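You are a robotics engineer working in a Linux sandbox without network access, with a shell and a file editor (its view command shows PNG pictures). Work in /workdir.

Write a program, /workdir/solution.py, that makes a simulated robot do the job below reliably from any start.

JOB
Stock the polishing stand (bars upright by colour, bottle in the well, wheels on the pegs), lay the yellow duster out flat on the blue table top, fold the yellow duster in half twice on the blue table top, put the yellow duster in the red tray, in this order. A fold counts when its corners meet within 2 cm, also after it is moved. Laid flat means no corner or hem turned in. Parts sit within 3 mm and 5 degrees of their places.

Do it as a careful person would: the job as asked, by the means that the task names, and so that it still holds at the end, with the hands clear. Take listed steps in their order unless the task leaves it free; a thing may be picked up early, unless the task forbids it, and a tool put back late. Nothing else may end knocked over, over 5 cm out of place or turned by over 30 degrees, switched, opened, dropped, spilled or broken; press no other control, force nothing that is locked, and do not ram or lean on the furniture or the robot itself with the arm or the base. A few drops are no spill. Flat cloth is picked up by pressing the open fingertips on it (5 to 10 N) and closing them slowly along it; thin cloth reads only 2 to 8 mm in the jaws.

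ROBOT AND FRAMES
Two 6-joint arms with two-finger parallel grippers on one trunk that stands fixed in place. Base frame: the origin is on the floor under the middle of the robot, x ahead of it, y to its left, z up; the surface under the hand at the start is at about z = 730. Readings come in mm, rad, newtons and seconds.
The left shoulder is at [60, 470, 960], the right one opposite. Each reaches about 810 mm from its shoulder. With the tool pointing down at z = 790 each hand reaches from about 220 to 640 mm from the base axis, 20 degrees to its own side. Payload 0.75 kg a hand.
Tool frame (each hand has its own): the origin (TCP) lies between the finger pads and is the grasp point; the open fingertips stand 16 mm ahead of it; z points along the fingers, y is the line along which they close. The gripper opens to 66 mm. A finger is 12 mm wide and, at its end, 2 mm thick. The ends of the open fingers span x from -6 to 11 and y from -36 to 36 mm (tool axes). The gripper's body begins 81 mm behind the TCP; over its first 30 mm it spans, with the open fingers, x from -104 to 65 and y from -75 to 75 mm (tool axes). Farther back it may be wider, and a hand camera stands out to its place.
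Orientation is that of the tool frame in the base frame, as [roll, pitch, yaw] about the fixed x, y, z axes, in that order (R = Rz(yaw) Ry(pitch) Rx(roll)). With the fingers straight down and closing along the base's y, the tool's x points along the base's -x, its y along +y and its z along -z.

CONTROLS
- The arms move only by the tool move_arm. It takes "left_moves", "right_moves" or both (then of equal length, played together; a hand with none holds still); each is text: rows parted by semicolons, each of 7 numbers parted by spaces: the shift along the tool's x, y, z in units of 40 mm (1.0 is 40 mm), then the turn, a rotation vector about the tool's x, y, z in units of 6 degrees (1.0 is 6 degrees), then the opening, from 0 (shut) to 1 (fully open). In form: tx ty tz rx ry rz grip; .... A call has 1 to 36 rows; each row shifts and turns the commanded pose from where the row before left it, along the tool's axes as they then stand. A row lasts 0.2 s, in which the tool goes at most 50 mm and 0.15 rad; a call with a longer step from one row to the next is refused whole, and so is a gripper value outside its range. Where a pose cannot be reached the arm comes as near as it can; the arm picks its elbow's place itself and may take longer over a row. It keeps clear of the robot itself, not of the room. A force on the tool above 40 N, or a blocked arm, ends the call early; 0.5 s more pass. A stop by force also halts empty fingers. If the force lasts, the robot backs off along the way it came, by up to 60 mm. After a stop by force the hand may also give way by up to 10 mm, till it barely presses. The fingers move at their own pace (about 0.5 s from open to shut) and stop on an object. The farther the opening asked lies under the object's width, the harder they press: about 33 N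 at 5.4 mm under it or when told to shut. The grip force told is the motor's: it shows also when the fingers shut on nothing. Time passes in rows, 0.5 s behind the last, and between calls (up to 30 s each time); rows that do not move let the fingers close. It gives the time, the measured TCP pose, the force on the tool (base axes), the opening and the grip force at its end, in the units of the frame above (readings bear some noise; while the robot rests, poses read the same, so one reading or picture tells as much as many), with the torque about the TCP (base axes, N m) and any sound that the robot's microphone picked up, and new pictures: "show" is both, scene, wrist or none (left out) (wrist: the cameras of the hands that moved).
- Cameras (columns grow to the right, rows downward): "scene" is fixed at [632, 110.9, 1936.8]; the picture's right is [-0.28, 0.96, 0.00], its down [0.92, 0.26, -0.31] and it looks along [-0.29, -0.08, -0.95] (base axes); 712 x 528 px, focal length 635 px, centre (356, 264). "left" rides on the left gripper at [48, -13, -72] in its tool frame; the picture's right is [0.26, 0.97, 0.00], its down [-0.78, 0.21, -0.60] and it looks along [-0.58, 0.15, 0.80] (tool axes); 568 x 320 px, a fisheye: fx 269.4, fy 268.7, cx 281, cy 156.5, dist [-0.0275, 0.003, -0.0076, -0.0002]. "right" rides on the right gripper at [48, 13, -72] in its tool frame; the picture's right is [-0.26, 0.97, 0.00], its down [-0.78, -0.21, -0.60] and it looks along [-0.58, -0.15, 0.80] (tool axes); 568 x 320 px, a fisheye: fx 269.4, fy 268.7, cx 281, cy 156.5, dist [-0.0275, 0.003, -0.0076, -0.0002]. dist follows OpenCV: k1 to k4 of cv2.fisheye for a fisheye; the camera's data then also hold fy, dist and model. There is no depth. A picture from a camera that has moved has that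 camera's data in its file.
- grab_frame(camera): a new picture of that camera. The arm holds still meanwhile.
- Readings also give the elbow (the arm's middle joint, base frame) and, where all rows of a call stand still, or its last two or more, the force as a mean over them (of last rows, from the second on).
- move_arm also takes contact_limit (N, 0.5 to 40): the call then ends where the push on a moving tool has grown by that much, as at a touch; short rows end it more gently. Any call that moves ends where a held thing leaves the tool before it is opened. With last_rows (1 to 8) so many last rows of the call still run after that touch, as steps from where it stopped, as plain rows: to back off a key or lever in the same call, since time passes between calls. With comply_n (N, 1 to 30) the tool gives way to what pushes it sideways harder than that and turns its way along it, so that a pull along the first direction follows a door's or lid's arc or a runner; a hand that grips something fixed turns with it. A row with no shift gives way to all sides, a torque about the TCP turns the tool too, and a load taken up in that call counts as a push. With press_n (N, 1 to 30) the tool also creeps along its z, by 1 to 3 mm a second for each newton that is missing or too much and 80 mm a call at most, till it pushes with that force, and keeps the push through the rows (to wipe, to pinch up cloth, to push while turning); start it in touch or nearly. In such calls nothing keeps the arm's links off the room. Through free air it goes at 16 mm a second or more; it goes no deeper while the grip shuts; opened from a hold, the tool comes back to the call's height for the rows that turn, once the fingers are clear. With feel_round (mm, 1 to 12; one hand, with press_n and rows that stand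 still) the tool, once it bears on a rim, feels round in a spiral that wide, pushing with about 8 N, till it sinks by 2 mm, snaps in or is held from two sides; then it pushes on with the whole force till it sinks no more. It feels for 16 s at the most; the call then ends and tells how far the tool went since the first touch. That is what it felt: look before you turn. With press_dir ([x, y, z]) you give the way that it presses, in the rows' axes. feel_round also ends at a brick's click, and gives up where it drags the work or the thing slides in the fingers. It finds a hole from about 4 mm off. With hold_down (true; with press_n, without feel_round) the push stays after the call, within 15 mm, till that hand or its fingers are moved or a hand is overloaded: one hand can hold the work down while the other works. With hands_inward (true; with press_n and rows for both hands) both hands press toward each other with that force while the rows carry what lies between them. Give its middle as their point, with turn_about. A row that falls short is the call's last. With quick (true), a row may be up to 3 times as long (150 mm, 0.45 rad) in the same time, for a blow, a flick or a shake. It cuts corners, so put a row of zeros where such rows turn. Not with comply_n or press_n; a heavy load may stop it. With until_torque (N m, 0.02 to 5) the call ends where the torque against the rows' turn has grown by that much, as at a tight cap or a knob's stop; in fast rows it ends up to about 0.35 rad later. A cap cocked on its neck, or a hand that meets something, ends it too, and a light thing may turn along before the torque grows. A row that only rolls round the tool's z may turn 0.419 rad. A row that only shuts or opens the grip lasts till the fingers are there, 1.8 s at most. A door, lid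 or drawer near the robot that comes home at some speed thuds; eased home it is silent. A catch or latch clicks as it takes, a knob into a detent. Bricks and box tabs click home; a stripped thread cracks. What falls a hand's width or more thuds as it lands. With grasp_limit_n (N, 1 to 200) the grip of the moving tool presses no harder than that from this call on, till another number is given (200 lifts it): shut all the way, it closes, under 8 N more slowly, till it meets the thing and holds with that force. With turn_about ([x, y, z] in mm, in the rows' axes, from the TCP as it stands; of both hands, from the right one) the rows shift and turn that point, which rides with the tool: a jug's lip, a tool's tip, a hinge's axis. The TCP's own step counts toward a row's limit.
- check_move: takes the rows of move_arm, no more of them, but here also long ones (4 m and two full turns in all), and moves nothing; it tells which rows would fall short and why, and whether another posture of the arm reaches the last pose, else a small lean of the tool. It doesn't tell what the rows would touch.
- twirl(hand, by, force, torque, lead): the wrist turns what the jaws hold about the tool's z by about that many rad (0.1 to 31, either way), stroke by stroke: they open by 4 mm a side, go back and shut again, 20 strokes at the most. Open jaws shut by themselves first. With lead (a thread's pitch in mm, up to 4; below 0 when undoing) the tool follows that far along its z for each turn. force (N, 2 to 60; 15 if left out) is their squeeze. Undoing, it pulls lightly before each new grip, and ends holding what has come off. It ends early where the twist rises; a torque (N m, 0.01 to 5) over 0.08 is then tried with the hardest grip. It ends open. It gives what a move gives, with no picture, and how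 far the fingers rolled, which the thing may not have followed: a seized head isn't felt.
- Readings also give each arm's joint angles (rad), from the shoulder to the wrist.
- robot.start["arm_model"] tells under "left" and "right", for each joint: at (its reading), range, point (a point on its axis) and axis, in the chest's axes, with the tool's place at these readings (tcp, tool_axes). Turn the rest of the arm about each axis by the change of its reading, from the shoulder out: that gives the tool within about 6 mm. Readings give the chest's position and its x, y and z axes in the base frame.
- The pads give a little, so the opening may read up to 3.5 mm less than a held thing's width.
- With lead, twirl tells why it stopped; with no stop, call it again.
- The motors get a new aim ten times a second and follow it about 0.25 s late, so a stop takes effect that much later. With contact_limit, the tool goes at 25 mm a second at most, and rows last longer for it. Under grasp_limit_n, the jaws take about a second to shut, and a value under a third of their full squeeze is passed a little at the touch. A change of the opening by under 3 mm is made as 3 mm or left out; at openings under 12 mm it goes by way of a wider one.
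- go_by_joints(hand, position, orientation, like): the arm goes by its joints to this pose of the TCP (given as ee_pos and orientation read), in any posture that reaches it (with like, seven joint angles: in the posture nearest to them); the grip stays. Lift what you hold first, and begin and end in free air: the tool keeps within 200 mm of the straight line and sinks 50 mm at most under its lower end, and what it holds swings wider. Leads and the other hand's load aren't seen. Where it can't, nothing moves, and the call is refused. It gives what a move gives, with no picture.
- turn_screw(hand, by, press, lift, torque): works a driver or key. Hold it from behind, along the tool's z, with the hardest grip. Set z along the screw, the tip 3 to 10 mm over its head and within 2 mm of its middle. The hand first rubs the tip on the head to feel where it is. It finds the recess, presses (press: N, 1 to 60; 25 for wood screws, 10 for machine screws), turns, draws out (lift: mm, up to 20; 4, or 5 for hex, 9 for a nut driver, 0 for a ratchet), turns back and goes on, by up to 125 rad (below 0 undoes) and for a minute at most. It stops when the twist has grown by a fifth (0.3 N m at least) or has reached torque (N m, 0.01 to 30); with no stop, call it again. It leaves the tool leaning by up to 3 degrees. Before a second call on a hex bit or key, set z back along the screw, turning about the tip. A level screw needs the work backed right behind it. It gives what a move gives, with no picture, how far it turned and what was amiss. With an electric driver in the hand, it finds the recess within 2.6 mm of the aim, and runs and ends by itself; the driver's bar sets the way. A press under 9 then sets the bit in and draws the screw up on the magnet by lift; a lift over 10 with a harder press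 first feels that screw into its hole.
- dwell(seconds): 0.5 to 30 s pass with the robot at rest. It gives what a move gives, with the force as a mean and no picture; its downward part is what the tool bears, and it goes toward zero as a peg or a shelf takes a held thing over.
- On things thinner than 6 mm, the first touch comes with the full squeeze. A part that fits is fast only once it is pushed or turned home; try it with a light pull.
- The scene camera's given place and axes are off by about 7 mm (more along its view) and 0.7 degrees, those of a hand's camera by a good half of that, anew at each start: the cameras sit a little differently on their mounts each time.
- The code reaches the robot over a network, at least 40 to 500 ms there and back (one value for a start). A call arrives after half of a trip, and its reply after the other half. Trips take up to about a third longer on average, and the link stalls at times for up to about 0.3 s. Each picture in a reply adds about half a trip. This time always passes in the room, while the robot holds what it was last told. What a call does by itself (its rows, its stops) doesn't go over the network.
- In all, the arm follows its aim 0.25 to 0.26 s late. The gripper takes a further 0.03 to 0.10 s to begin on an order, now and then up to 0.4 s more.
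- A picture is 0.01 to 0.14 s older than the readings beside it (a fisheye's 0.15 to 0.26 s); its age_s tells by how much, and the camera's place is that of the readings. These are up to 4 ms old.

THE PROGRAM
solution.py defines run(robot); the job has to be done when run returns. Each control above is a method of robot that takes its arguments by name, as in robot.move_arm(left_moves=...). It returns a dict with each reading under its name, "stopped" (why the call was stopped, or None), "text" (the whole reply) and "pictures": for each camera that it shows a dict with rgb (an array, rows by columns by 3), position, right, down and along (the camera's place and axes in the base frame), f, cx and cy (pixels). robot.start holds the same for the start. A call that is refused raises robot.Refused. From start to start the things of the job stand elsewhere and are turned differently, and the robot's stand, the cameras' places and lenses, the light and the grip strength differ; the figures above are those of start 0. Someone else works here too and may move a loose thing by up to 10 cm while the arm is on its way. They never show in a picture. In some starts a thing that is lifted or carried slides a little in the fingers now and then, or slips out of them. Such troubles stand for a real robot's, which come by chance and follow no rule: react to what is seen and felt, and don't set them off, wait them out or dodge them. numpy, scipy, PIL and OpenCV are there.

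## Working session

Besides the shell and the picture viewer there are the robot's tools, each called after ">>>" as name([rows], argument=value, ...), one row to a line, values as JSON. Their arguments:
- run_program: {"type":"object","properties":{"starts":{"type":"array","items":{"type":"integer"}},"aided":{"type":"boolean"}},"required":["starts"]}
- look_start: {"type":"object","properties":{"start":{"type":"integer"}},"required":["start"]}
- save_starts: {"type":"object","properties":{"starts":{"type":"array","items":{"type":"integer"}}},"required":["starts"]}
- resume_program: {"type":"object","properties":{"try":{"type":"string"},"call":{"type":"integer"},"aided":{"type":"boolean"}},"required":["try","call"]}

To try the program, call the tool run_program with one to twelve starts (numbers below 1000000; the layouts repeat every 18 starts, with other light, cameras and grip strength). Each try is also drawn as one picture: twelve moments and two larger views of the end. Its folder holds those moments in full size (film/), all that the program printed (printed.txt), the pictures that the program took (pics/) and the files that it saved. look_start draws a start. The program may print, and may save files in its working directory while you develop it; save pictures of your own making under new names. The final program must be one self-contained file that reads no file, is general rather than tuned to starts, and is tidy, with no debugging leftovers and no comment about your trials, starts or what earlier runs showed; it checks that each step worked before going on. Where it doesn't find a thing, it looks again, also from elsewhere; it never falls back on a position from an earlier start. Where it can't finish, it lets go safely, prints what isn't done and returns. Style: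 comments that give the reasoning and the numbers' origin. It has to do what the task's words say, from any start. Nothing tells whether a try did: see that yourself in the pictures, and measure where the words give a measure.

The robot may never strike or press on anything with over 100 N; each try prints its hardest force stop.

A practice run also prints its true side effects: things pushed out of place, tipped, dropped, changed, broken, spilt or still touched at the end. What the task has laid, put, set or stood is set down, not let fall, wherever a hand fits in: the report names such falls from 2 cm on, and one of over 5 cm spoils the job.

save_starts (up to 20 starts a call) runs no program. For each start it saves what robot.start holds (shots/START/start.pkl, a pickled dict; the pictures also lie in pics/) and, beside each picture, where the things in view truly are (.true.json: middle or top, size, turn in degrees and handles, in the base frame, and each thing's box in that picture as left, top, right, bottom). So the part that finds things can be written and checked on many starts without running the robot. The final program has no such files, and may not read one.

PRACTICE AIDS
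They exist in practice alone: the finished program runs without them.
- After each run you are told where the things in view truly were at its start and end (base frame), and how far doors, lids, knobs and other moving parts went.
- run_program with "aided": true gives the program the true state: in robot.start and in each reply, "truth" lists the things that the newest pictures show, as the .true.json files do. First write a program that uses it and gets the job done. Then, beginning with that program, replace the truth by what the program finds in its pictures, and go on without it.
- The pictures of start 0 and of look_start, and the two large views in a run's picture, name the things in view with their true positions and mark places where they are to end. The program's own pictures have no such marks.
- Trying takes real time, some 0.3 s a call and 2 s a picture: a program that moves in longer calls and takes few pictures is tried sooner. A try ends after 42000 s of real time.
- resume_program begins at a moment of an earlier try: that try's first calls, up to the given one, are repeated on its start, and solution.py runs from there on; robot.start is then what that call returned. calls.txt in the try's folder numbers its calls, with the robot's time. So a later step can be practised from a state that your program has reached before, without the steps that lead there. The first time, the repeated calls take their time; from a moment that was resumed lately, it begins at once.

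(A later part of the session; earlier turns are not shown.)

```bash
cd /workdir && python3 - <<'E'
p='src/55_cloth.py'; s=open(p).read()
s=s.replace("if corner.doubt < 2.8]","if corner.doubt < 3.6]").replace("self.shortfall(corners) < 12)","self.shortfall(corners) < 16)").replace("self.area > 0.96 * SIDE","self.area > 0.965 * SIDE")
s=s.replace('''    def inside(self, point, depth, aside=0.0):
        """The spot `depth` inside the outline, near a point or so far clockwise from it."""
''','''    def nearest(self, point):
        return self.outline[np.argmin(norm(self.outline - point))]

    def inside(self, point, depth, aside):
        """The spot `depth` inside the outline, so far clockwise from a point of it."""
''')
open(p,'w').write(s)
p='src/70_duster.py'; s=open(p).read()
s=s.replace("spots = [cloth.inside(point, HEM_DEPTH) for point in","spots = [cloth.nearest(point) + HEM_DEPTH * left_of(way) for point in")
open(p,'w').write(s)
E
./b.sh main_f1 && python3 -m pyflakes solution.py 2>/dev/null | head
```

```text
(no output)
```

>>> run_program(starts=[0,2,3,7,8,12], aided=true)

```text
start 0: the program ran to its end; ended at 2296 s after 801 calls; force stops 0; side effects: none; picture: runs/029_start0/film.png
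truly, at the start (base frame, mm): compound bar middle [380.0, -221.0, 766.0], turned -118.0 degrees; compound bar middle [386.0, -277.0, 766.0], turned 44.0 degrees; compound bar middle [316.0, 28.0, 766.0], turned 109.0 degrees; felt wheel middle [332.0, -69.0, 739.0], turned 58.0 degrees; felt wheel middle [305.0, -216.0, 739.0], turned 76.0 degrees; felt wheel middle [303.0, -331.0, 739.0], turned 110.0 degrees; polish bottle middle [433.0, -381.0, 770.0], turned -48.0 degrees; yellow duster middle [505.0, 97.0, 750.0], its own corners [[527.0, 59.0, 731.0], [508.0, -37.0, 733.0], [458.0, 104.0, 799.0], [561.0, 197.0, 731.0]], 30% lying open; blue table top top [493.0, 80.0, 730.0], turned 90.0 degrees; red tray top [450.0, 375.0, 734.0], turned 90.0 degrees; red tray middle [450.0, 375.0, 742.0], turned -90.0 degrees
truly, at the end (base frame, mm): compound bar middle [563.0, -142.0, 774.0], turned 90.0 degrees; compound bar middle [563.0, -201.0, 774.0], turned 91.0 degrees; compound bar middle [563.0, -262.0, 774.0], turned 90.0 degrees; felt wheel middle [501.0, -146.0, 747.0], turned 21.0 degrees; felt wheel middle [500.0, -315.0, 747.0], turned 46.0 degrees; felt wheel middle [500.0, -230.0, 747.0], turned 102.0 degrees; polish bottle middle [560.0, -330.0, 778.0], turned -13.0 degrees; yellow duster middle [527.0, 68.0, 746.0], its own corners [[506.0, -22.0, 731.0], [553.0, 26.0, 731.0], [395.0, 155.0, 736.0], [540.0, 141.0, 743.0]], 27% lying open; blue table top top [493.0, 80.0, 730.0], turned 90.0 degrees; red tray top [450.0, 383.0, 734.0], turned 88.0 degrees; brown spares box left lid wing middle [332.0, -685.0, 731.0], turned to 0.0 degrees (shut 90.0, open 0.0); white tray middle [192.0, 682.0, 740.0], turned 0.0 degrees; brown spares box lid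 flap middle [428.0, -587.0, 731.0], turned to 0.0 degrees (shut 90.0, open 0.0); brown spares box lid middle [428.0, -688.0, 731.0], turned to 0.0 degrees (shut 90.0, open 0.0); brown spares box left back ear middle [322.0, -795.0, 731.0], turned to 0.0 degrees (shut 90.0, open 0.0); clothes brush middle [202.0, 870.0, 778.0], turned 14.0 degrees
truly, parts that move: brown spares box left lid wing turns from 90 (shut) to 0 (open) degrees: 0 at the start, 0 to 0 on the way, 0 at the end; brown spares box lid flap turns from 90 (shut) to 0 (open) degrees: 0 at the start, 0 to 0 on the way, 0 at the end; brown spares box lid turns from 90 (shut) to 0 (open) degrees: 0 at the start, 0 to 0 on the way, 0 at the end; brown spares box left back ear turns from 90 (shut) to 0 (open) degrees: 0 at the start, 0 to 0 on the way, 0 at the end; brown spares box back wall turns from 90 (shut) to 0 (open) degrees: -0 at the start, -0 to -0 on the way, -0 at the end; brown spares box right lid wing turns from 90 (shut) to 0 (open) degrees: 0 at the start, 0 to 0 on the way, 0 at the end; brown spares box right back ear turns from 90 (shut) to 0 (open) degrees: 0 at the start, 0 to 0 on the way, 0 at the end

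start 2: the program ran to its end; ended at 1339 s after 534 calls; force stops 0; side effects: none; picture: runs/029_start2/film.png
truly, at the start (base frame, mm): compound bar middle [365.0, -97.0, 766.0], turned -58.0 degrees; compound bar middle [350.0, -277.0, 766.0], turned -146.0 degrees; compound bar middle [358.0, 100.0, 766.0], turned -93.0 degrees; felt wheel middle [356.0, 11.0, 739.0], turned 157.0 degrees; felt wheel middle [262.0, -129.0, 739.0], turned -120.0 degrees; felt wheel middle [262.0, -318.0, 739.0], turned -33.0 degrees; polish bottle middle [355.0, -344.0, 770.0], turned -60.0 degrees; yellow duster middle [482.0, 165.0, 745.0], its own corners [[507.0, 137.0, 731.0], [481.0, 27.0, 754.0], [413.0, 162.0, 759.0], [507.0, 285.0, 731.0]], 32% lying open; blue table top top [442.0, 130.0, 730.0], turned 90.0 degrees; red tray top [400.0, 425.0, 734.0], turned 90.0 degrees; red tray middle [400.0, 425.0, 742.0], turned -90.0 degrees
truly, at the end (base frame, mm): compound bar middle [512.0, -92.0, 774.0], turned -89.0 degrees; compound bar middle [512.0, -152.0, 774.0], turned -89.0 degrees; compound bar middle [512.0, -212.0, 774.0], turned -90.0 degrees; felt wheel middle [450.0, -180.0, 747.0], turned 119.0 degrees; felt wheel middle [451.0, -96.0, 747.0], turned 37.0 degrees; felt wheel middle [450.0, -265.0, 747.0], turned 121.0 degrees; polish bottle middle [511.0, -279.0, 778.0], turned -18.0 degrees; yellow duster middle [516.0, 157.0, 741.0], its own corners [[431.0, 180.0, 731.0], [579.0, 172.0, 736.0], [460.0, 42.0, 740.0], [451.0, 163.0, 743.0]], 30% lying open; blue table top top [442.0, 130.0, 730.0], turned 90.0 degrees; red tray top [400.0, 425.0, 734.0], turned 90.0 degrees; brown spares box left lid wing middle [282.0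, -635.0, 731.0], turned to 0.0 degrees (shut 90.0, open 0.0); brown spares box lid middle [378.0, -638.0, 731.0], turned to 0.0 degrees (shut 90.0, open 0.0); brown spares box left back ear middle [272.0, -745.0, 731.0], turned to 0.0 degrees (shut 90.0, open 0.0); brown spares box lid flap middle [378.0, -537.0, 731.0], turned to 0.0 degrees (shut 90.0, open 0.0); brown spares box back wall middle [378.0, -745.0, 731.0], turned to -0.0 degrees (shut 90.0, open 0.0); white tray middle [142.0, 732.0, 740.0], turned 0.0 degrees
truly, parts that move: brown spares box left lid wing turns from 90 (shut) to 0 (open) degrees: 0 at the start, 0 to 0 on the way, 0 at the end; brown spares box lid turns from 90 (shut) to 0 (open) degrees: 0 at the start, 0 to 0 on the way, 0 at the end; brown spares box left back ear turns from 90 (shut) to 0 (open) degrees: 0 at the start, 0 to 0 on the way, 0 at the end; brown spares box lid flap turns from 90 (shut) to 0 (open) degrees: 0 at the start, 0 to 0 on the way, 0 at the end; brown spares box back wall turns from 90 (shut) to 0 (open) degrees: -0 at the start, -0 to -0 on the way, -0 at the end; brown spares box right lid wing turns from 90 (shut) to 0 (open) degrees: 0 at the start, 0 to 0 on the way, 0 at the end; brown spares box front wall turns from 90 (shut) to 0 (open) degrees: -0 at the start, -0 to -0 on the way, -0 at the end; brown spares box left side turns from 90 (shut) to 0 (open) degrees: 0 at the start, 0 to 0 on the way, 0 at the end

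start 3: the program ran to its end; ended at 2362 s after 854 calls; force stops 0; side effects: none; picture: runs/029_start3/film.png
truly, at the start (base frame, mm): compound bar middle [408.0, 40.0, 766.0], turned 84.0 degrees; compound bar middle [397.0, -142.0, 766.0], turned -137.0 degrees; compound bar middle [400.0, 148.0, 766.0], turned -72.0 degrees; felt wheel middle [334.0, 77.0, 739.0], turned -100.0 degrees; felt wheel middle [392.0, -36.0, 739.0], turned 82.0 degrees; felt wheel middle [315.0, -138.0, 739.0], turned 66.0 degrees; polish bottle middle [335.0, -211.0, 770.0], turned -3.0 degrees; yellow duster middle [527.0, 267.0, 745.0], its own corners [[549.0, 229.0, 731.0], [515.0, 124.0, 733.0], [478.0, 260.0, 764.0], [602.0, 371.0, 731.0]], 30% lying open; blue table top top [492.0, 230.0, 730.0], turned 90.0 degrees; red tray top [450.0, 525.0, 734.0], turned 90.0 degrees; red tray middle [450.0, 525.0, 742.0], turned -90.0 degrees
truly, at the end (base frame, mm): compound bar middle [561.0, 9.0, 774.0], turned 90.0 degrees; compound bar middle [562.0, -52.0, 774.0], turned 92.0 degrees; compound bar middle [563.0, -111.0, 774.0], turned -90.0 degrees; felt wheel middle [500.0, -163.0, 747.0], turned -136.0 degrees; felt wheel middle [501.0, -80.0, 747.0], turned 47.0 degrees; felt wheel middle [500.0, 4.0, 747.0], turned 106.0 degrees; polish bottle middle [560.0, -179.0, 778.0], turned 6.0 degrees; yellow duster middle [406.0, 279.0, 739.0], its own corners [[442.0, 103.0, 735.0], [351.0, 310.0, 731.0], [469.0, 314.0, 735.0], [441.0, 198.0, 731.0]], 39% lying open; blue table top top [492.0, 230.0, 730.0], turned 90.0 degrees; red tray top [450.0, 525.0, 734.0], turned 90.0 degrees; brown spares box left back ear middle [322.0, -645.0,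 731.0], turned to 0.0 degrees (shut 90.0, open 0.0); brown spares box left lid wing middle [332.0, -535.0, 731.0], turned to 0.0 degrees (shut 90.0, open 0.0); brown spares box left side middle [322.0, -757.0, 731.0], turned to 0.0 degrees (shut 90.0, open 0.0); brown spares box back wall middle [428.0, -645.0, 731.0], turned to -0.0 degrees (shut 90.0, open 0.0); red tray middle [450.0, 525.0, 742.0], turned -90.0 degrees; brown spares box lid middle [428.0, -538.0, 731.0], turned to 0.0 degrees (shut 90.0, open 0.0)
truly, parts that move: brown spares box left back ear turns from 90 (shut) to 0 (open) degrees: 0 at the start, 0 to 0 on the way, 0 at the end; brown spares box left lid wing turns from 90 (shut) to 0 (open) degrees: 0 at the start, 0 to 0 on the way, 0 at the end; brown spares box left side turns from 90 (shut) to 0 (open) degrees: 0 at the start, 0 to 0 on the way, 0 at the end; brown spares box back wall turns from 90 (shut) to 0 (open) degrees: -0 at the start, -0 to -0 on the way, -0 at the end; brown spares box lid turns from 90 (shut) to 0 (open) degrees: 0 at the start, 0 to 0 on the way, 0 at the end; brown spares box lid flap turns from 90 (shut) to 0 (open) degrees: 0 at the start, 0 to 0 on the way, 0 at the end; brown spares box right lid wing turns from 90 (shut) to 0 (open) degrees: 0 at the start, 0 to 0 on the way, 0 at the end; brown spares box right back ear turns from 90 (shut) to 0 (open) degrees: 0 at the start, 0 to 0 on the way, 0 at the end

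start 7: the program ran to its end; ended at 2059 s after 788 calls; force stops 1, the hardest at 40 N; side effects: none; picture: runs/029_start7/film.png
truly, at the start (base frame, mm): compound bar middle [200.0, -67.0, 766.0], turned -53.0 degrees; compound bar middle [324.0, -287.0, 766.0], turned -116.0 degrees; compound bar middle [327.0, -80.0, 766.0], turned -99.0 degrees; felt wheel middle [246.0, 30.0, 739.0], turned -53.0 degrees; felt wheel middle [318.0, -196.0, 739.0], turned 88.0 degrees; felt wheel middle [236.0, -333.0, 739.0], turned 119.0 degrees; polish bottle middle [335.0, -372.0, 770.0], turned 44.0 degrees; yellow duster middle [428.0, 96.0, 746.0], its own corners [[445.0, 62.0, 731.0], [417.0, -46.0, 733.0], [407.0, 166.0, 766.0], [493.0, 189.0, 731.0]], 31% lying open; blue table top top [393.0, 80.0, 730.0], turned 90.0 degrees; red tray top [350.0, 375.0, 734.0], turned 90.0 degrees; brown spares box lid flap middle [328.0, -587.0, 731.0], turned to 0.0 degrees (shut 90.0, open 0.0); brown spares box right lid wing middle [424.0, -685.0, 731.0], turned to 0.0 degrees (shut 90.0, open 0.0); red tray middle [350.0, 375.0, 742.0], turned -90.0 degrees; brown spares box lid middle [328.0, -688.0, 731.0], turned to 0.0 degrees (shut 90.0, open 0.0); brown spares box left lid wing middle [232.0, -685.0, 731.0], turned to 0.0 degrees (shut 90.0, open 0.0); brown spares box right back ear middle [434.0, -795.0, 731.0], turned to 0.0 degrees (shut 90.0, open 0.0)
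truly, at the end (base frame, mm): compound bar middle [463.0, -141.0, 774.0], turned -90.0 degrees; compound bar middle [463.0, -201.0, 774.0], turned -90.0 degrees; compound bar middle [462.0, -262.0, 774.0], turned -90.0 degrees; felt wheel middle [400.0, -145.0, 747.0], turned 149.0 degrees; felt wheel middle [399.0, -314.0, 747.0], turned 56.0 degrees; felt wheel middle [400.0, -230.0, 747.0], turned -96.0 degrees; polish bottle middle [461.0, -330.0, 778.0], turned 74.0 degrees; yellow duster middle [329.0, 147.0, 741.0], its own corners [[398.0, 22.0, 736.0], [309.0, 43.0, 767.0], [409.0, 220.0, 731.0], [259.0, 209.0, 731.0]], 34% lying open; blue table top top [393.0, 80.0, 730.0], turned 90.0 degrees; red tray top [350.0, 375.0, 734.0], turned 90.0 degrees; brown spares box left lid wing middle [232.0, -685.0, 731.0], turned to 0.0 degrees (shut 90.0, open 0.0); brown spares box lid flap middle [328.0, -587.0, 731.0], turned to 0.0 degrees (shut 90.0, open 0.0); brown spares box lid middle [328.0, -688.0, 731.0], turned to 0.0 degrees (shut 90.0, open 0.0); brown spares box right lid wing middle [424.0, -685.0, 731.0], turned to 0.0 degrees (shut 90.0, open 0.0); brown spares box back wall middle [328.0, -795.0, 731.0], turned to -0.0 degrees (shut 90.0, open 0.0); brown spares box left back ear middle [222.0, -795.0, 731.0], turned to 0.0 degrees (shut 90.0, open 0.0)
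truly, parts that move: brown spares box lid flap turns from 90 (shut) to 0 (open) degrees: 0 at the start, 0 to 0 on the way, 0 at the end; brown spares box right lid wing turns from 90 (shut) to 0 (open) degrees: 0 at the start, 0 to 0 on the way, 0 at the end; brown spares box lid turns from 90 (shut) to 0 (open) degrees: 0 at the start, 0 to 0 on the way, 0 at the end; brown spares box left lid wing turns from 90 (shut) to 0 (open) degrees: 0 at the start, 0 to 0 on the way, 0 at the end; brown spares box right back ear turns from 90 (shut) to 0 (open) degrees: 0 at the start, 0 to 0 on the way, 0 at the end; brown spares box left back ear turns from 90 (shut) to 0 (open) degrees: 0 at the start, 0 to 0 on the way, 0 at the end; brown spares box back wall turns from 90 (shut) to 0 (open) degrees: -0 at the start, -0 to -0 on the way, -0 at the end

start 8: the program ran to its end; ended at 1875 s after 767 calls; force stops 0; side effects: none; picture: runs/029_start8/film.png
truly, at the start (base frame, mm): compound bar middle [299.0, -40.0, 766.0], turned -81.0 degrees; compound bar middle [442.0, -165.0, 766.0], turned 36.0 degrees; compound bar middle [427.0, -28.0, 766.0], turned -56.0 degrees; felt wheel middle [317.0, 35.0, 739.0], turned 20.0 degrees; felt wheel middle [316.0, -105.0, 739.0], turned 102.0 degrees; felt wheel middle [308.0, -229.0, 739.0], turned 75.0 degrees; polish bottle middle [445.0, -232.0, 770.0], turned 38.0 degrees; yellow duster middle [459.0, 188.0, 746.0], its own corners [[466.0, 164.0, 731.0], [401.0, 98.0, 770.0], [427.0, 219.0, 760.0], [536.0, 281.0, 731.0]], 31% lying open; blue table top top [492.0, 180.0, 730.0], turned 90.0 degrees; red tray top [450.0, 475.0, 734.0], turned 90.0 degrees; red tray middle [450.0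, 475.0, 742.0], turned -90.0 degrees
truly, at the end (base frame, mm): compound bar middle [562.0, -42.0, 774.0], turned -90.0 degrees; compound bar middle [561.0, -101.0, 774.0], turned -90.0 degrees; compound bar middle [563.0, -161.0, 774.0], turned -90.0 degrees; felt wheel middle [501.0, -46.0, 747.0], turned -15.0 degrees; felt wheel middle [500.0, -214.0, 747.0], turned 72.0 degrees; felt wheel middle [500.0, -129.0, 747.0], turned 41.0 degrees; polish bottle middle [561.0, -229.0, 778.0], turned 56.0 degrees; yellow duster middle [424.0, 224.0, 738.0], its own corners [[450.0, 31.0, 731.0], [366.0, 191.0, 734.0], [372.0, 304.0, 741.0], [362.0, 252.0, 731.0]], 39% lying open; blue table top top [492.0, 180.0, 730.0], turned 90.0 degrees; red tray top [450.0, 475.0, 734.0], turned 90.0 degrees; brown spares box left back ear middle [322.0, -695.0, 731.0], turned to 0.0 degrees (shut 90.0, open 0.0); brown spares box left lid wing middle [332.0, -585.0, 731.0], turned to 0.0 degrees (shut 90.0, open 0.0); brown spares box back wall middle [428.0, -695.0, 731.0], turned to -0.0 degrees (shut 90.0, open 0.0); brown spares box lid middle [428.0, -588.0, 731.0], turned to 0.0 degrees (shut 90.0, open 0.0); brown spares box left side middle [322.0, -807.0, 731.0], turned to 0.0 degrees (shut 90.0, open 0.0); white tray middle [192.0, 782.0, 740.0], turned 0.0 degrees
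truly, parts that move: brown spares box left back ear turns from 90 (shut) to 0 (open) degrees: 0 at the start, 0 to 0 on the way, 0 at the end; brown spares box left lid wing turns from 90 (shut) to 0 (open) degrees: 0 at the start, 0 to 0 on the way, 0 at the end; brown spares box lid turns from 90 (shut) to 0 (open) degrees: 0 at the start, 0 to 0 on the way, 0 at the end; brown spares box back wall turns from 90 (shut) to 0 (open) degrees: -0 at the start, -0 to -0 on the way, -0 at the end; brown spares box left side turns from 90 (shut) to 0 (open) degrees: 0 at the start, 0 to 0 on the way, 0 at the end; brown spares box lid flap turns from 90 (shut) to 0 (open) degrees: 0 at the start, 0 to 0 on the way, 0 at the end; brown spares box right lid wing turns from 90 (shut) to 0 (open) degrees: 0 at the start, 0 to 0 on the way, 0 at the end; brown spares box left front ear turns from 90 (shut) to 0 (open) degrees: -0 at the start, -0 to -0 on the way, -0 at the end

start 12: the program ran to its end; ended at 920 s after 394 calls; force stops 0; side effects: none; picture: runs/029_start12/film.png
truly, at the start (base frame, mm): compound bar middle [317.0, -146.0, 766.0], turned -97.0 degrees; compound bar middle [318.0, -277.0, 766.0], turned -119.0 degrees; compound bar middle [337.0, -82.0, 766.0], turned 106.0 degrees; felt wheel middle [254.0, -140.0, 739.0], turned -4.0 degrees; felt wheel middle [236.0, -265.0, 739.0], turned 100.0 degrees; felt wheel middle [296.0, -342.0, 739.0], turned 86.0 degrees; polish bottle middle [274.0, -411.0, 770.0], turned 124.0 degrees; yellow duster middle [437.0, 41.0, 744.0], its own corners [[463.0, 10.0, 731.0], [443.0, -96.0, 733.0], [366.0, 31.0, 746.0], [494.0, 161.0, 731.0]], 28% lying open; blue table top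 top [393.0, 30.0, 730.0], turned 90.0 degrees; red tray top [350.0, 325.0, 734.0], turned 90.0 degrees; red tray middle [350.0, 325.0, 742.0], turned -90.0 degrees
truly, at the end (base frame, mm): compound bar middle [462.0, -192.0, 774.0], turned -89.0 degrees; compound bar middle [461.0, -252.0, 774.0], turned -90.0 degrees; compound bar middle [463.0, -313.0, 774.0], turned 90.0 degrees; felt wheel middle [400.0, -280.0, 747.0], turned -1.0 degrees; felt wheel middle [400.0, -196.0, 747.0], turned -65.0 degrees; felt wheel middle [400.0, -364.0, 747.0], turned 69.0 degrees; polish bottle middle [460.0, -381.0, 778.0], turned 154.0 degrees; yellow duster middle [449.0, 20.0, 734.0], its own corners [[475.0, 151.0, 739.0], [519.0, -55.0, 738.0], [324.0, -138.0, 731.0], [325.0, 153.0, 731.0]], 69% lying open; blue table top top [393.0, 30.0, 730.0], turned 90.0 degrees; red tray top [350.0, 325.0, 734.0], turned 90.0 degrees; brown spares box lid flap middle [328.0, -637.0, 731.0], turned to 0.0 degrees (shut 90.0, open 0.0); brown spares box lid middle [328.0, -738.0, 731.0], turned to 0.0 degrees (shut 90.0, open 0.0); brown spares box left lid wing middle [232.0, -735.0, 731.0], turned to 0.0 degrees (shut 90.0, open 0.0); brown spares box right lid wing middle [424.0, -735.0, 731.0], turned to 0.0 degrees (shut 90.0, open 0.0); white tray middle [92.0, 632.0, 740.0], turned 0.0 degrees; brown spares box back wall middle [328.0, -845.0, 731.0], turned to -0.0 degrees (shut 90.0, open 0.0)
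truly, parts that move: brown spares box lid flap turns from 90 (shut) to 0 (open) degrees: 0 at the start, 0 to 0 on the way, 0 at the end; brown spares box left lid wing turns from 90 (shut) to 0 (open) degrees: 0 at the start, 0 to 0 on the way, 0 at the end; brown spares box lid turns from 90 (shut) to 0 (open) degrees: 0 at the start, 0 to 0 on the way, 0 at the end; brown spares box right lid wing turns from 90 (shut) to 0 (open) degrees: 0 at the start, 0 to 0 on the way, 0 at the end; brown spares box back wall turns from 90 (shut) to 0 (open) degrees: -0 at the start, -0 to -0 on the way, -0 at the end; brown spares box left back ear turns from 90 (shut) to 0 (open) degrees: 0 at the start, 0 to 0 on the way, 0 at the end; brown spares box right back ear turns from 90 (shut) to 0 (open) degrees: 0 at the start, 0 to 0 on the way, 0 at the end
```

```bash
cd /workdir; for s in 0 2 3 7 8 12; do python3 dev/lg.py 029_start$s 'END|APEX|apart|DID|LOST|RECT|FLAT|STOP|TIGHT|Error' 110 | cut -c1-110; done | head -230
```

```text
== 029_start0
178 RECT [156. 229.] 66 158 [2.1,2,2.5,3,18,11] []
188 END False 290 (array([308,-26]),91,0.8)
202 END True 235 (array([407, 9.5]),101,2.2)
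213 apart 298 224
220 APEX (array([480,207]),90,2.7,280,3.6)
230 apart 291 229
237 APEX (array([352, 47]),90,0.7,201,2.4)
247 apart 231 268
254 APEX (array([350,199. ]),89,0.7,286,3.1)
265 apart 342 197
271 DID O
276 RECT [103 247] 41 149 [10,11,8.1,9.1,5.7,7.4] []
285 END False 0.00 None
299 END False 267 (array([336,-11]),75,6.1)
313 END False 251 (array([394, -6.5]),99,1.4)
324 apart 308 217
331 APEX (array([483,211]),87,2.1,286,2.8)
342 apart 335 201
349 APEX (array([388. , 55]),90,0.6,191,2.8)
354 LOST OO ['open_up','pinch','check_hold']
362 RECT [203 217] 59 206 [5.5,0.9,0.6,3.7] [(246,False)]
371 END False 326 (array([377,-81]),90,0.7)
385 END True 255 (array([281, 23]),56,6.4)
399 END False 299 (array([358.,-52.]),44,6.8)
413 END False 306 (array([367,-58]),39,8.6)
427 END False 249 (array([418, -4.7]),42,8.5)
441 END False 318 (array([256. ,-31]),38,8.9)
446 LOST OOO ['take_across']
447 RECT [157 284] 100 182 [8.4,1.3,4.3,6.9] []
452 STOP stopped in row 3 (left hand): the held thing left the tool; the comman
452 LOST OOOO ['take_across','take_any','pinch','check_hold']
454 RECT [256 179. ] 102 183 [8.1,2.6,4.9,4.9,6.5] []
463 END False 264 (array([284, 8.1]),36,10)
477 END False 273 (array([454,-28]),88,2.6)
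491 END True 243 (array([308, 25]),40,8.7)
505 END False 282 (array([401,-41]),77,3.3)
519 END True 233 (array([365, 15]),56,7.1)
533 END False 243 (array([387, 0.6]),84,2.0)
544 apart 303 221
551 APEX (array([402, 75. ]),125,5.4,186,5.5)
561 apart 245 268
568 APEX (array([548,205]),103,2.7,247,5.0)
579 apart 290 230
586 APEX (array([485,260]),87,1,326,4.9)
597 apart 261 253
603 DID OOOOO
608 RECT [120 274. ] 49 162 [2,10,8.2,8] []
617 END False 278 (array([390,-37]),119,4.1)
631 END False 286 (array([351,-36]),98,2.2)
645 END True 232 (array([321, 32]),103,2.7)
655 apart 272 244
662 APEX (array([480. ,190]),87,1.3,251,0.9)
672 apart 278 239
679 APEX (array([372, 66]),94,0.8,192,2.9)
690 apart 257 257
697 APEX (array([364,159]),101,2.3,258,2.7)
708 apart 325 206
714 DID OOOOOO
719 RECT [108. 244] 56 150 [1.4,5.2,4.6,5.8] []
728 END False 253 (array([356, -7.1]),102,2.3)
739 apart 323 208
746 APEX (array([381, 69]),100,1.5,203,3.1)
756 apart 215 268
763 APEX (array([351. ,169]),86,1.4,258,2.5)
774 apart 320 210
781 APEX (array([399, 85]),114,3.9,205,4.4)
791 apart 216 268
797 DID OOOOOOO
 cloth = w.spread(7); note('FLAT')
== 029_start2
205 RECT [115 262] 44 164 [3.1,2.1,5.4,4.3,5.8,6.8] []
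215 END False 259 (array([343, 37]),91,0.9)
226 apart 314 213
233 APEX (array([353,117]),90,0.4,210,1.8)
243 apart 223 268
250 DID O
250 CARRY TIGHT right 6.90 0.05
255 RECT [205 292] 52 237 [1.6,0.4,4.6,5.4,5.6] [(273,False)]
265 LOST O ['pinch','check_hold']
272 RECT [204. 292] 51 236 [1.4,1.4,4.5,4.6] [(264,False)]
285 apart 221 268
291 DID OS
291 CARRY TIGHT right 6.97 0.05
296 RECT [206 283] 60 231 [1.2,2.8,6.1,4.8] [(245,False)]
309 apart 201 268
315 DID OSS
315 CARRY TIGHT right 6.84 0.05
320 RECT [182 289] 62 221 [0.9,0.9,6.3,2.3] [(286,True),(286,True)]
337 DID OSSL
340 RECT [287 293] 19 288 [3.6,0.5,1.8,3.6] [(284,True),(284,True),(287,False),(268,False)]
350 END True 283 (array([393, 11. ]),62,4.3)
364 END False 280 (array([361, 15. ]),76,2.2)
378 END True 213 (array([408. , 83]),111,2.8)
392 END False 229 (array([302, 79]),109,3.3)
406 END True 204 (array([280,117. ]),90,2.6)
420 END False 205 (array([333, 97]),125,8.6)
425 LOST OSSLO ['take_across']
426 RECT [162 206] 48 162 [8.5,1.9,4.1,2.9,9] []
436 END False 118 (array([372,176]),82,3.7)
450 END False 160 (array([381,136. ]),64,3.4)
464 END False 265 (array([262, 57]),87,2.2)
474 apart 292 229
481 APEX (array([476,267]),79,3.5,284,3.3)
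491 apart 303 221
498 APEX (array([492,191]),158,10,213,7.3)
508 apart 328 205
515 APEX (array([450,136]),132,6.9,178,6.8)
524 apart 184 268
530 DID OSSLOO
530 CARRY TIGHT right 6.91 0.05
 cloth = w.spread(7); note('FLAT')
== 029_start3
217 RECT [124 220] 54 157 [5.9,1.9,10,3.4] []
226 END False 313 (array([457, 71. ]),90,1.0)
240 END True 292 (array([360, 95]),78,2.3)
250 apart 297 225
257 APEX (array([474,344]),90,2.4,266,2.1)
266 apart 272 243
273 APEX (array([369,216]),89,0.4,192,2.4)
284 apart 253 260
291 APEX (array([346,322]),90,0.8,277,2.5)
296 STOP stopped in row 3 (left hand): the held thing left the tool; the comman
296 LOST O ['open_up','pinch','check_hold']
297 CARRY TIGHT right -15 -0.18
302 RECT [190 234] 81 200 [5.3,0.6,0.8,4] []
312 END False 273 (array([319. ,125]),78,2.9)
326 END True 309 (array([413. , 67]),91,1.1)
336 apart 324 207
343 APEX (array([435. ,237]),96,2.3,187,4.1)
353 apart 224 268
360 APEX (array([355,296]),101,2.1,243,2.6)
371 apart 311 216
378 APEX (array([522,375]),57,8.5,297,7.9)
387 apart 168 268
393 DID OO
393 CARRY TIGHT right -16 -0.18
398 RECT [ 81 227] 22 149 [5.1,4.1,3.3,5.6,6.3] []
407 END False 256 (array([492,130]),90,4.8)
421 END False 274 (array([424,102. ]),71,3.2)
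435 END True 253 (array([278,177]),86,1.1)
449 END True 260 (array([320,140]),71,3.0)
459 apart 275 242
466 APEX (array([491,345]),75,3.8,249,2.4)
476 apart 285 234
483 APEX (array([530,399]),88,1.4,311,5.7)
492 apart 285 234
499 APEX (array([484,343]),125,6.5,257,4.5)
508 apart 268 247
514 DID OOO
514 CARRY TIGHT right -15 -0.18
519 RECT [100 260] 34 153 [5.7,5,3.2,5.9,4.7] []
528 END False 217 (array([364,173]),67,5.5)
542 END False 212 (array([435,166]),96,2.5)
556 END False 292 (array([325,103]),82,4.0)
566 LOST OOOO ['take_across','take_any','pinch','check_hold']
570 RECT [125 285] 64 173 [3.5,4.2,3.8,4.4] []
579 END False 360 (array([300, 41]),82,1.6)
593 END True 267 (array([477,117]),27,9.6)
607 END False 299 (array([397, 79. ]),80,2.2)
621 END True 284 (array([323,112]),98,3.2)
630 apart 299 223
637 APEX (array([490,360]),99,6.1,280,4.7)
646 apart 245 268
653 APEX (array([398.,407.]),89,0.6,320,4.5)
663 apart 358 188
670 APEX (array([412,222. ]),119,5,199,4.6)
676 LOST OOOOO ['open_up','sweep_out','hoist','carry','check_hold']
684 RECT [213 100] 41 133 [14,3.5,3.7] []
689 CARRY TIGHT left 1.84 0.06
694 END False 279 (array([399, 99]),114,4.5)
708 END False 292 (array([374, 89]),83,3.8)
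722 END False 280 (array([511,111]),106,4.4)
736 END False 244 (array([313,163]),81,2.0)
750 END True 171 (array([351,224]),59,4.6)
764 END False 262 (array([400,114]),88,1.1)
769 LOST OOOOOO ['take_across']
770 RECT [129. 268] 44 175 [5.2,1.3,3.6,10,19] []
779 END False 320 (array([462. , 60]),58,4.4)
793 END False 334 (array([336, 57. ]),59,6.1)
807 END False 295 (array([283,118. ]),84,4.0)
821 END False 253 (array([270. ,178]),95,4.8)
835 END False 305 (array([347, 84]),84,1.9)
849 END True 266 (array([443,108]),55,4.4)
854 LOST OOOOOOO ['take_across']
 cloth = w.spread(7); note('FLAT')
== 029_start7
335 RECT [206 182] 98 160 [1.3,2,1.3,19,3.8,3.9] []
345 END False 280 (array([340,-34]),89,1.9)
359 END True 292 (array([371,-46]),50,7.4)
373 END False 276 (array([232,-13]),91,1.0)
387 END True 237 (array([263, 18]),65,4.0)
401 END False 306 (array([228,-42]),95,1.6)
415 END True 264 (array([375,-15]),80,5.2)
420 LOST O ['take_across']
421 RECT [106 243] 29 161 [3.9,5,4.6,2.2] []
430 END False 217 (array([271, 36]),81,3.4)
444 END True 190 (array([321., 53.]),93,1.2)
458 END False 275 (array([230, -9.7]),88,1.0)
472 END True 202 (array([224, 74]),89,1.7)
486 END False 217 (array([424, 48]),101,3.8)
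500 END False 291 (array([246,-33]),77,4.5)
505 LOST OO ['take_across']
506 RECT [120 269] 57 164 [5.8,4.5,9.9,8.8] []
515 END False 233 (array([390, 16]),91,1.5)
526 apart 287 232
533 APEX (array([525,189. ]),53,6.1,252,4.1)
544 apart 316 212
551 APEX (array([346, 31]),92,0.6,193,3.1)
557 STOP stopped in row 12 (left hand): the force on the tool passed its limit 
557 LOST OOO ['open_up','sweep_out','hoist','carry']
566 RECT [219 185] 67 187 [6.6,4.6,1.4,6.8,3.3] []
576 END False 267 (array([316,-32]),77,4.8)
590 END False 283 (array([326,-45]),91,1.7)
604 END True 310 (array([316,-73]),94,1.5)
615 apart 363 186
622 APEX (array([363, 93]),114,4.6,239,3.3)
631 apart 239 268
638 APEX (array([363,265]),88,0.8,339,5.7)
649 apart 292 229
656 APEX (array([343, 78]),135,4.8,214,4.9)
667 apart 301 222
673 DID OOOO
678 RECT [160 291] 85 196 [1.5,1,5.1,4.1] [(291,True),(291,True)]
687 END False 316 (array([237,-59]),58,4.7)
701 END False 228 (array([402, 17. ]),76,3.8)
711 LOST OOOOO ['take_across','take_any','pinch','check_hold']
715 RECT [131 245] 52 168 [5.1,12,4.1,4.1] []
724 END False 196 (array([349, 42]),101,4.9)
738 END False 291 (array([273,-46. ]),85,1.5)
```

```bash
cd /workdir && python3 dev/sv.py 6 1.55 029_start0:220,237,254,331,349,662 029_start3:257,273,291,343,360,466 029_start2:233,255,272,296,320,340 029_start12:tag=triangle; python3 dev/lg.py 029_start12 'END|APEX|apart|DID|LOST|RECT|FLAT|STOP|TIGHT|Error' 110; python3 dev/lg.py 029_start0 'tent|triangle|pinched|laid' 130 | sed -n 1,20p
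```

```text
== 029_start12
180 RECT [107. 260] 51 153 [1.8,5.5,4.1,6] []
189 END False 270 (array([362,-71]),51,6.9)
203 END False 262 (array([236,-48]),90,1.0)
214 apart 312 215
221 APEX (array([498,204]),65,5.6,326,7.5)
227 LOST O ['open_up','sweep_out','hoist','carry','check_hold']
235 RECT [100 196] 37 139 [4.9,3.8,8.3,6.6] []
244 END False 0.00 None
254 LOST OO ['take_across','take_any','pinch','check_hold']
258 RECT [ 94 177] 20 127 [6.1,3.6,3,3.2,11,15] []
267 END False 217 (array([276,-12]),112,2.8)
278 apart 291 229
285 APEX (array([415, 84]),132,5.6,214,5.4)
295 apart 228 268
302 DID OOO
307 RECT [178 287] 35 225 [0.8,1.9,2.9,1.9,3.7] [(287,True),(287,True)]
324 DID OOOL
327 RECT [291. 293] 32 289 [1.6,0.7,3.5,3.5] [(275,False),(273,False),(245,False),(245,False)]
340 apart 202 268
346 DID OOOLS
351 RECT [219 293] 59 245 [0.8,1.8,2.3,4.7] [(293,True),(293,True)]
368 DID OOOLSL
371 RECT [290 294] 24 289 [1.9,1.2,3.1,3.5] [(295,True),(275,False),(272,False),(255,False),(252,False)]
384 apart 253 260
390 DID OOOLSLS
 cloth = w.spread(7); note('FLAT')
== 029_start0
183 pinched left [ 6.3 -2.5 5.4] [-8.7 5.2 9. ] 2.90
198 pinched left [ 2.2 -3. 1.9] [-3.3 4.7 9. ] 4.20
207 pinched right [2.8 5.1 5. ] [-1.4 -2.2 9.1] 3.40
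213 tent [[207,117,105],[223,178,215],[302,81,7],[263,-81,238]] sides [127,243,285,245] top 241 open 0.29
215 laid [[433,114,19],[478,180,79],[454,56,1],[517,-77,107]] sides [100,148,181,226] top 111 open 0.27
220 triangle [[442,107,31],[502,139,22],[452,51,1],[520,-79,107]] sides [69,103,181,216] top 111 open 0.32
225 pinched left [ 2.7 -2.7 3.6] [-0.7 0.8 9.8] 3.70
230 tent [[215,131,132],[303,261,140],[264,69,2],[263,-78,243]] sides [157,240,282,241] top 246 open 0.20
232 laid [[454,132,3],[543,223,6],[368,46,16],[519,-71,116]] sides [127,249,216,241] top 119 open 0.36
237 triangle [[456,118,2],[545,264,1],[359,49,17],[520,-72,119]] sides [171,285,226,232] top 122 open 0.43
242 pinched left [ 2.8 -6.6 2.7] [-0.4 -0.2 9.3] 2.90
247 tent [[361,71,86],[257,204,1],[246,191,264],[254,-42,280]] sides [189,264,234,249] top 284 open 0.11
249 laid [[426,113,1],[338,196,1],[499,193,113],[508,-35,129]] sides [121,196,229,212] top 134 open 0.45
254 triangle [[428,108,1],[353,198,1],[484,191,11],[509,-34,132]] sides [117,132,257,209] top 137 open 0.46
259 pinched left [ 0.5 -1.8 2.8] [-2.3 2.9 8.7] 8.80
265 tent [[283,66,47],[255,267,181],[279,151,128],[262,-105,209]] sides [243,130,269,236] top 213 open 0.24
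267 laid [[439,48,1],[505,260,63],[517,149,5],[524,-99,98]] sides [231,126,265,196] top 101 open 0.26
281 pinched left [ 3.8 -6.2 8.3] [-7.1 5.5 7.6] 3.80
295 pinched left [ 2.1 -1.3 4. ] [-2.3 2.7 9.2] 3.40
```

View /workdir/v/a.png

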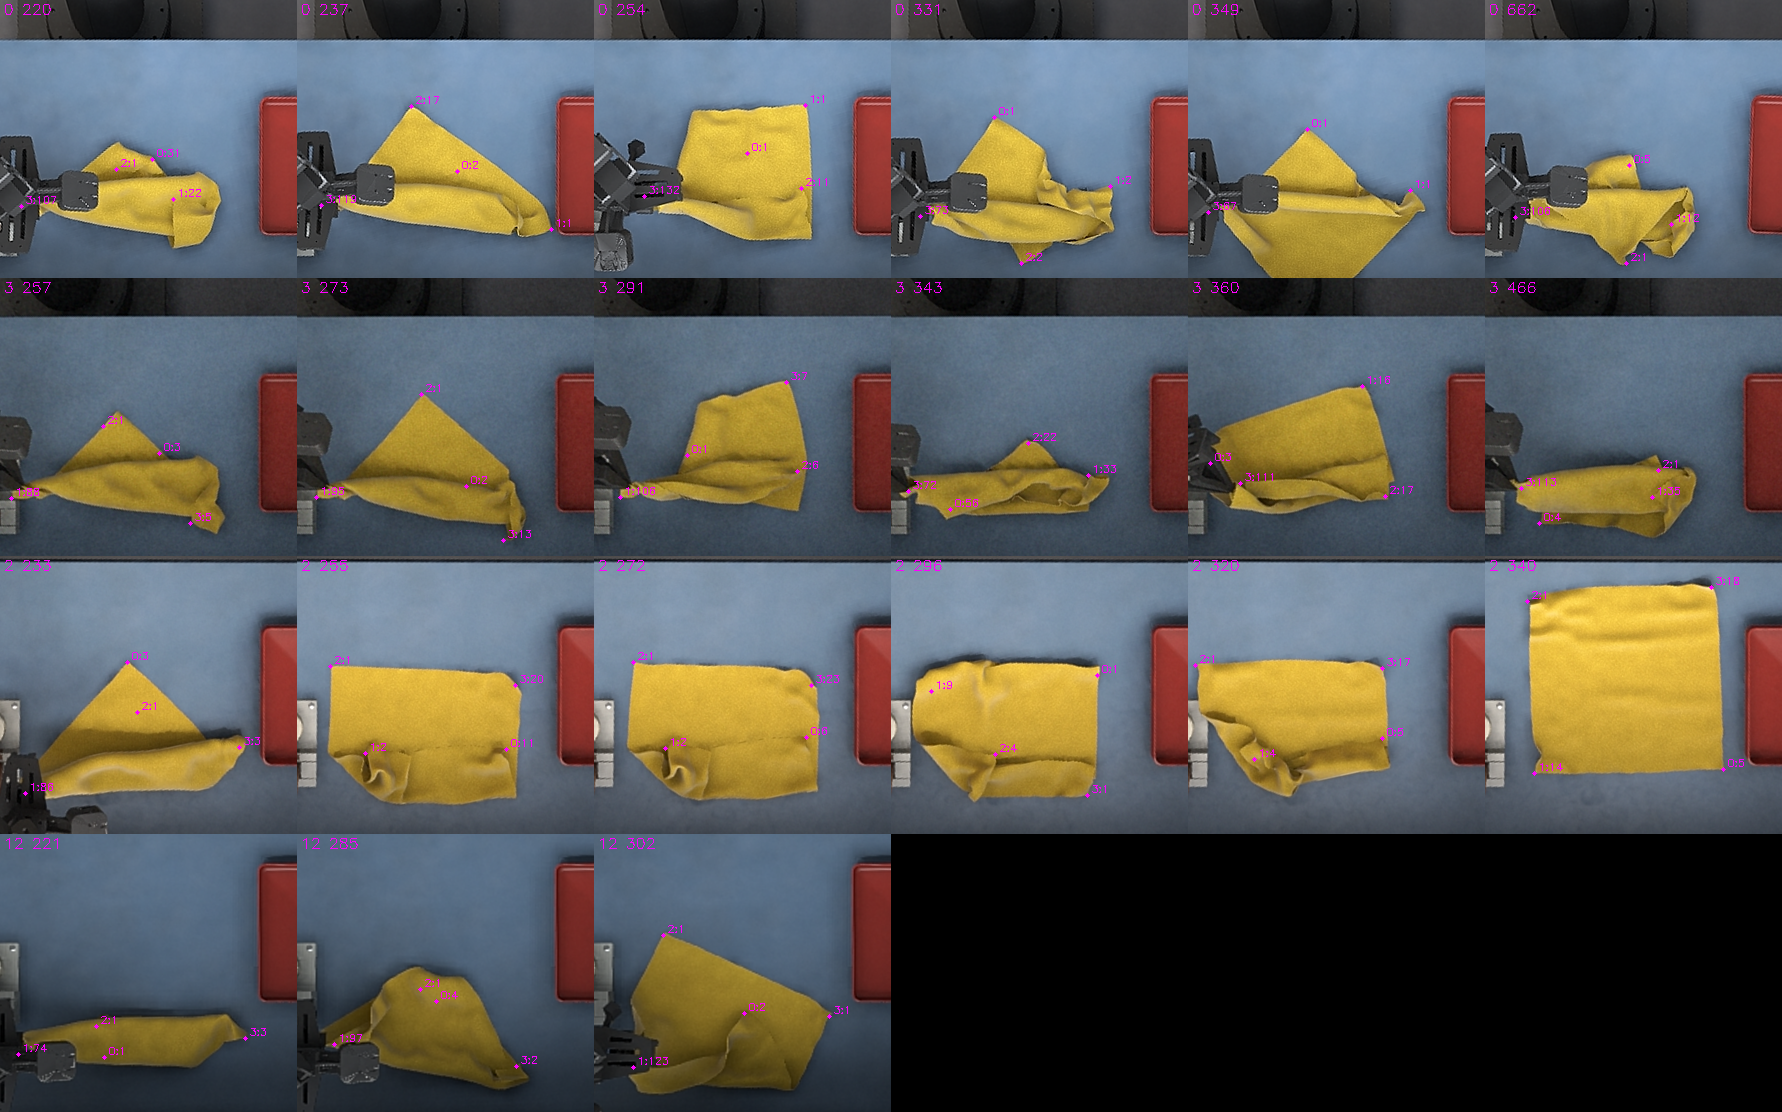

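```bash
cd /workdir && python3 dev/raw.py 4 0.78 029_start0:230,232,247,249,342,344,690,756 029_start3:266,268,284,286 029_start2:226,228,243,245; for s in 0 2 3 7 8 12; do python3 dev/lg.py 029_start$s 'tent' 110 | cut -d' ' -f1,3 | tr '\n' ' ' | sed 's/ \([0-9]*\) \[\[/\n\1 [[/g'; echo; done | head -70
```

```text
==
213 [[207,117,105],[223,178,215],[302,81,7],[263,-81,238]]
230 [[215,131,132],[303,261,140],[264,69,2],[263,-78,243]]
247 [[361,71,86],[257,204,1],[246,191,264],[254,-42,280]]
265 [[283,66,47],[255,267,181],[279,151,128],[262,-105,209]]
324 [[240,60,22],[244,252,175],[349,119,116],[277,-74,202]]
342 [[238,70,33],[249,258,190],[347,105,46],[270,-89,182]]
544 [[261,228,251],[276,152,81],[262,-91,226],[214,109,93]]
561 [[277,244,88],[249,21,17],[261,-64,270],[260,187,226]]
579 [[280,272,109],[239,178,142],[261,-85,236],[284,27,59]]
597 [[258,271,135],[260,17,81],[264,-71,258],[266,153,186]]
655 [[322,91,42],[264,193,233],[280,113,156],[275,-68,244]]
672 [[290,93,26],[284,210,190],[278,130,137],[275,-71,241]]
690 [[262,226,258],[253,174,10],[254,-78,52],[276,-59,250]]
708 [[320,119,81],[256,263,192],[232,47,45],[274,-85,198]]
739 [[261,-97,193],[260,45,65],[256,259,225],[213,80,52]]
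756 [[257,-28,252],[255,-62,74],[260,174,12],[248,186,267]]
774 [[260,-89,194],[254,27,44],[262,259,210],[287,82,19]]
791 [[256,-35,251],[320,32,200],[295,151,29],[271,175,248]] 
==
226 [[226,140,24],[255,-38,209],[266,159,43],[232,316,180]]
243 [[231,243,269],[239,7,263],[252,-6,30],[259,249,35]]
285 [[196,264,6],[256,-5,10],[232,21,270],[229,253,292]]
309 [[217,224,249],[215,26,278],[215,-45,94],[204,223,42]]
474 [[247,246,243],[316,132,89],[233,-28,246],[266,153,87]]
491 [[274,328,232],[297,171,108],[235,-34,241],[251,155,108]]
508 [[256,333,217],[293,151,79],[234,-47,224],[249,130,74]]
524 [[211,168,120],[293,183,135],[226,52,280],[243,145,107]] 
==
250 [[229,280,89],[271,66,216],[302,237,1],[276,325,196]]
266 [[257,319,158],[271,77,236],[280,236,9],[268,340,181]]
284 [[262,278,107],[268,89,241],[263,380,255],[246,331,4]]
336 [[291,140,177],[240,380,206],[254,261,37],[260,66,188]]
353 [[295,63,79],[251,338,20],[246,348,283],[248,132,257]]
371 [[239,186,56],[254,400,209],[309,233,121],[257,68,198]]
387 [[272,157,134],[224,335,67],[289,339,212],[248,160,267]]
459 [[286,182,83],[229,331,226],[281,298,76],[259,102,248]]
476 [[285,189,75],[275,339,254],[260,306,76],[260,98,236]]
492 [[275,185,70],[313,349,217],[265,310,78],[264,101,237]]
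508 [[269,183,85],[308,392,170],[260,350,155],[261,107,250]]
630 [[234,320,213],[246,304,65],[261,63,221],[299,235,38]]
646 [[289,395,57],[219,364,276],[256,94,253],[286,157,41]]
663 [[254,428,181],[263,237,2],[250,39,201],[261,244,33]] 
==
526 [[236,79,40],[228,232,219],[201,81,140],[255,-40,228]]
544 [[201,51,12],[243,237,229],[225,40,66],[257,-56,204]]
615 [[243,-114,202],[252,104,30],[281,212,192],[257,84,1]]
631 [[245,-52,285],[251,-12,4],[242,262,32],[244,203,250]]
649 [[245,-79,246],[247,170,150],[274,298,90],[266,40,11]]
667 [[245,-83,237],[267,30,31],[216,288,109],[256,166,138]] 
==
423 [[260,179,20],[277,311,211],[320,183,111],[263,39,253]]
440 [[224,300,212],[282,310,82],[272,42,82],[259,64,282]] 
==
214 [[322,48,67],[263,-123,204],[294,10,83],[267,175,206]]
278 [[266,44,54],[246,-90,234],[252,30,56],[253,183,216]]
295 [[239,107,263],[274,-80,271],[268,-70,41],[256,194,76]]
340 [[243,133,275],[227,-86,282],[181,-111,24],[258,148,10]]
384 [[252,166,269],[257,-77,263],[255,-135,33],[244,152,8]] 
```

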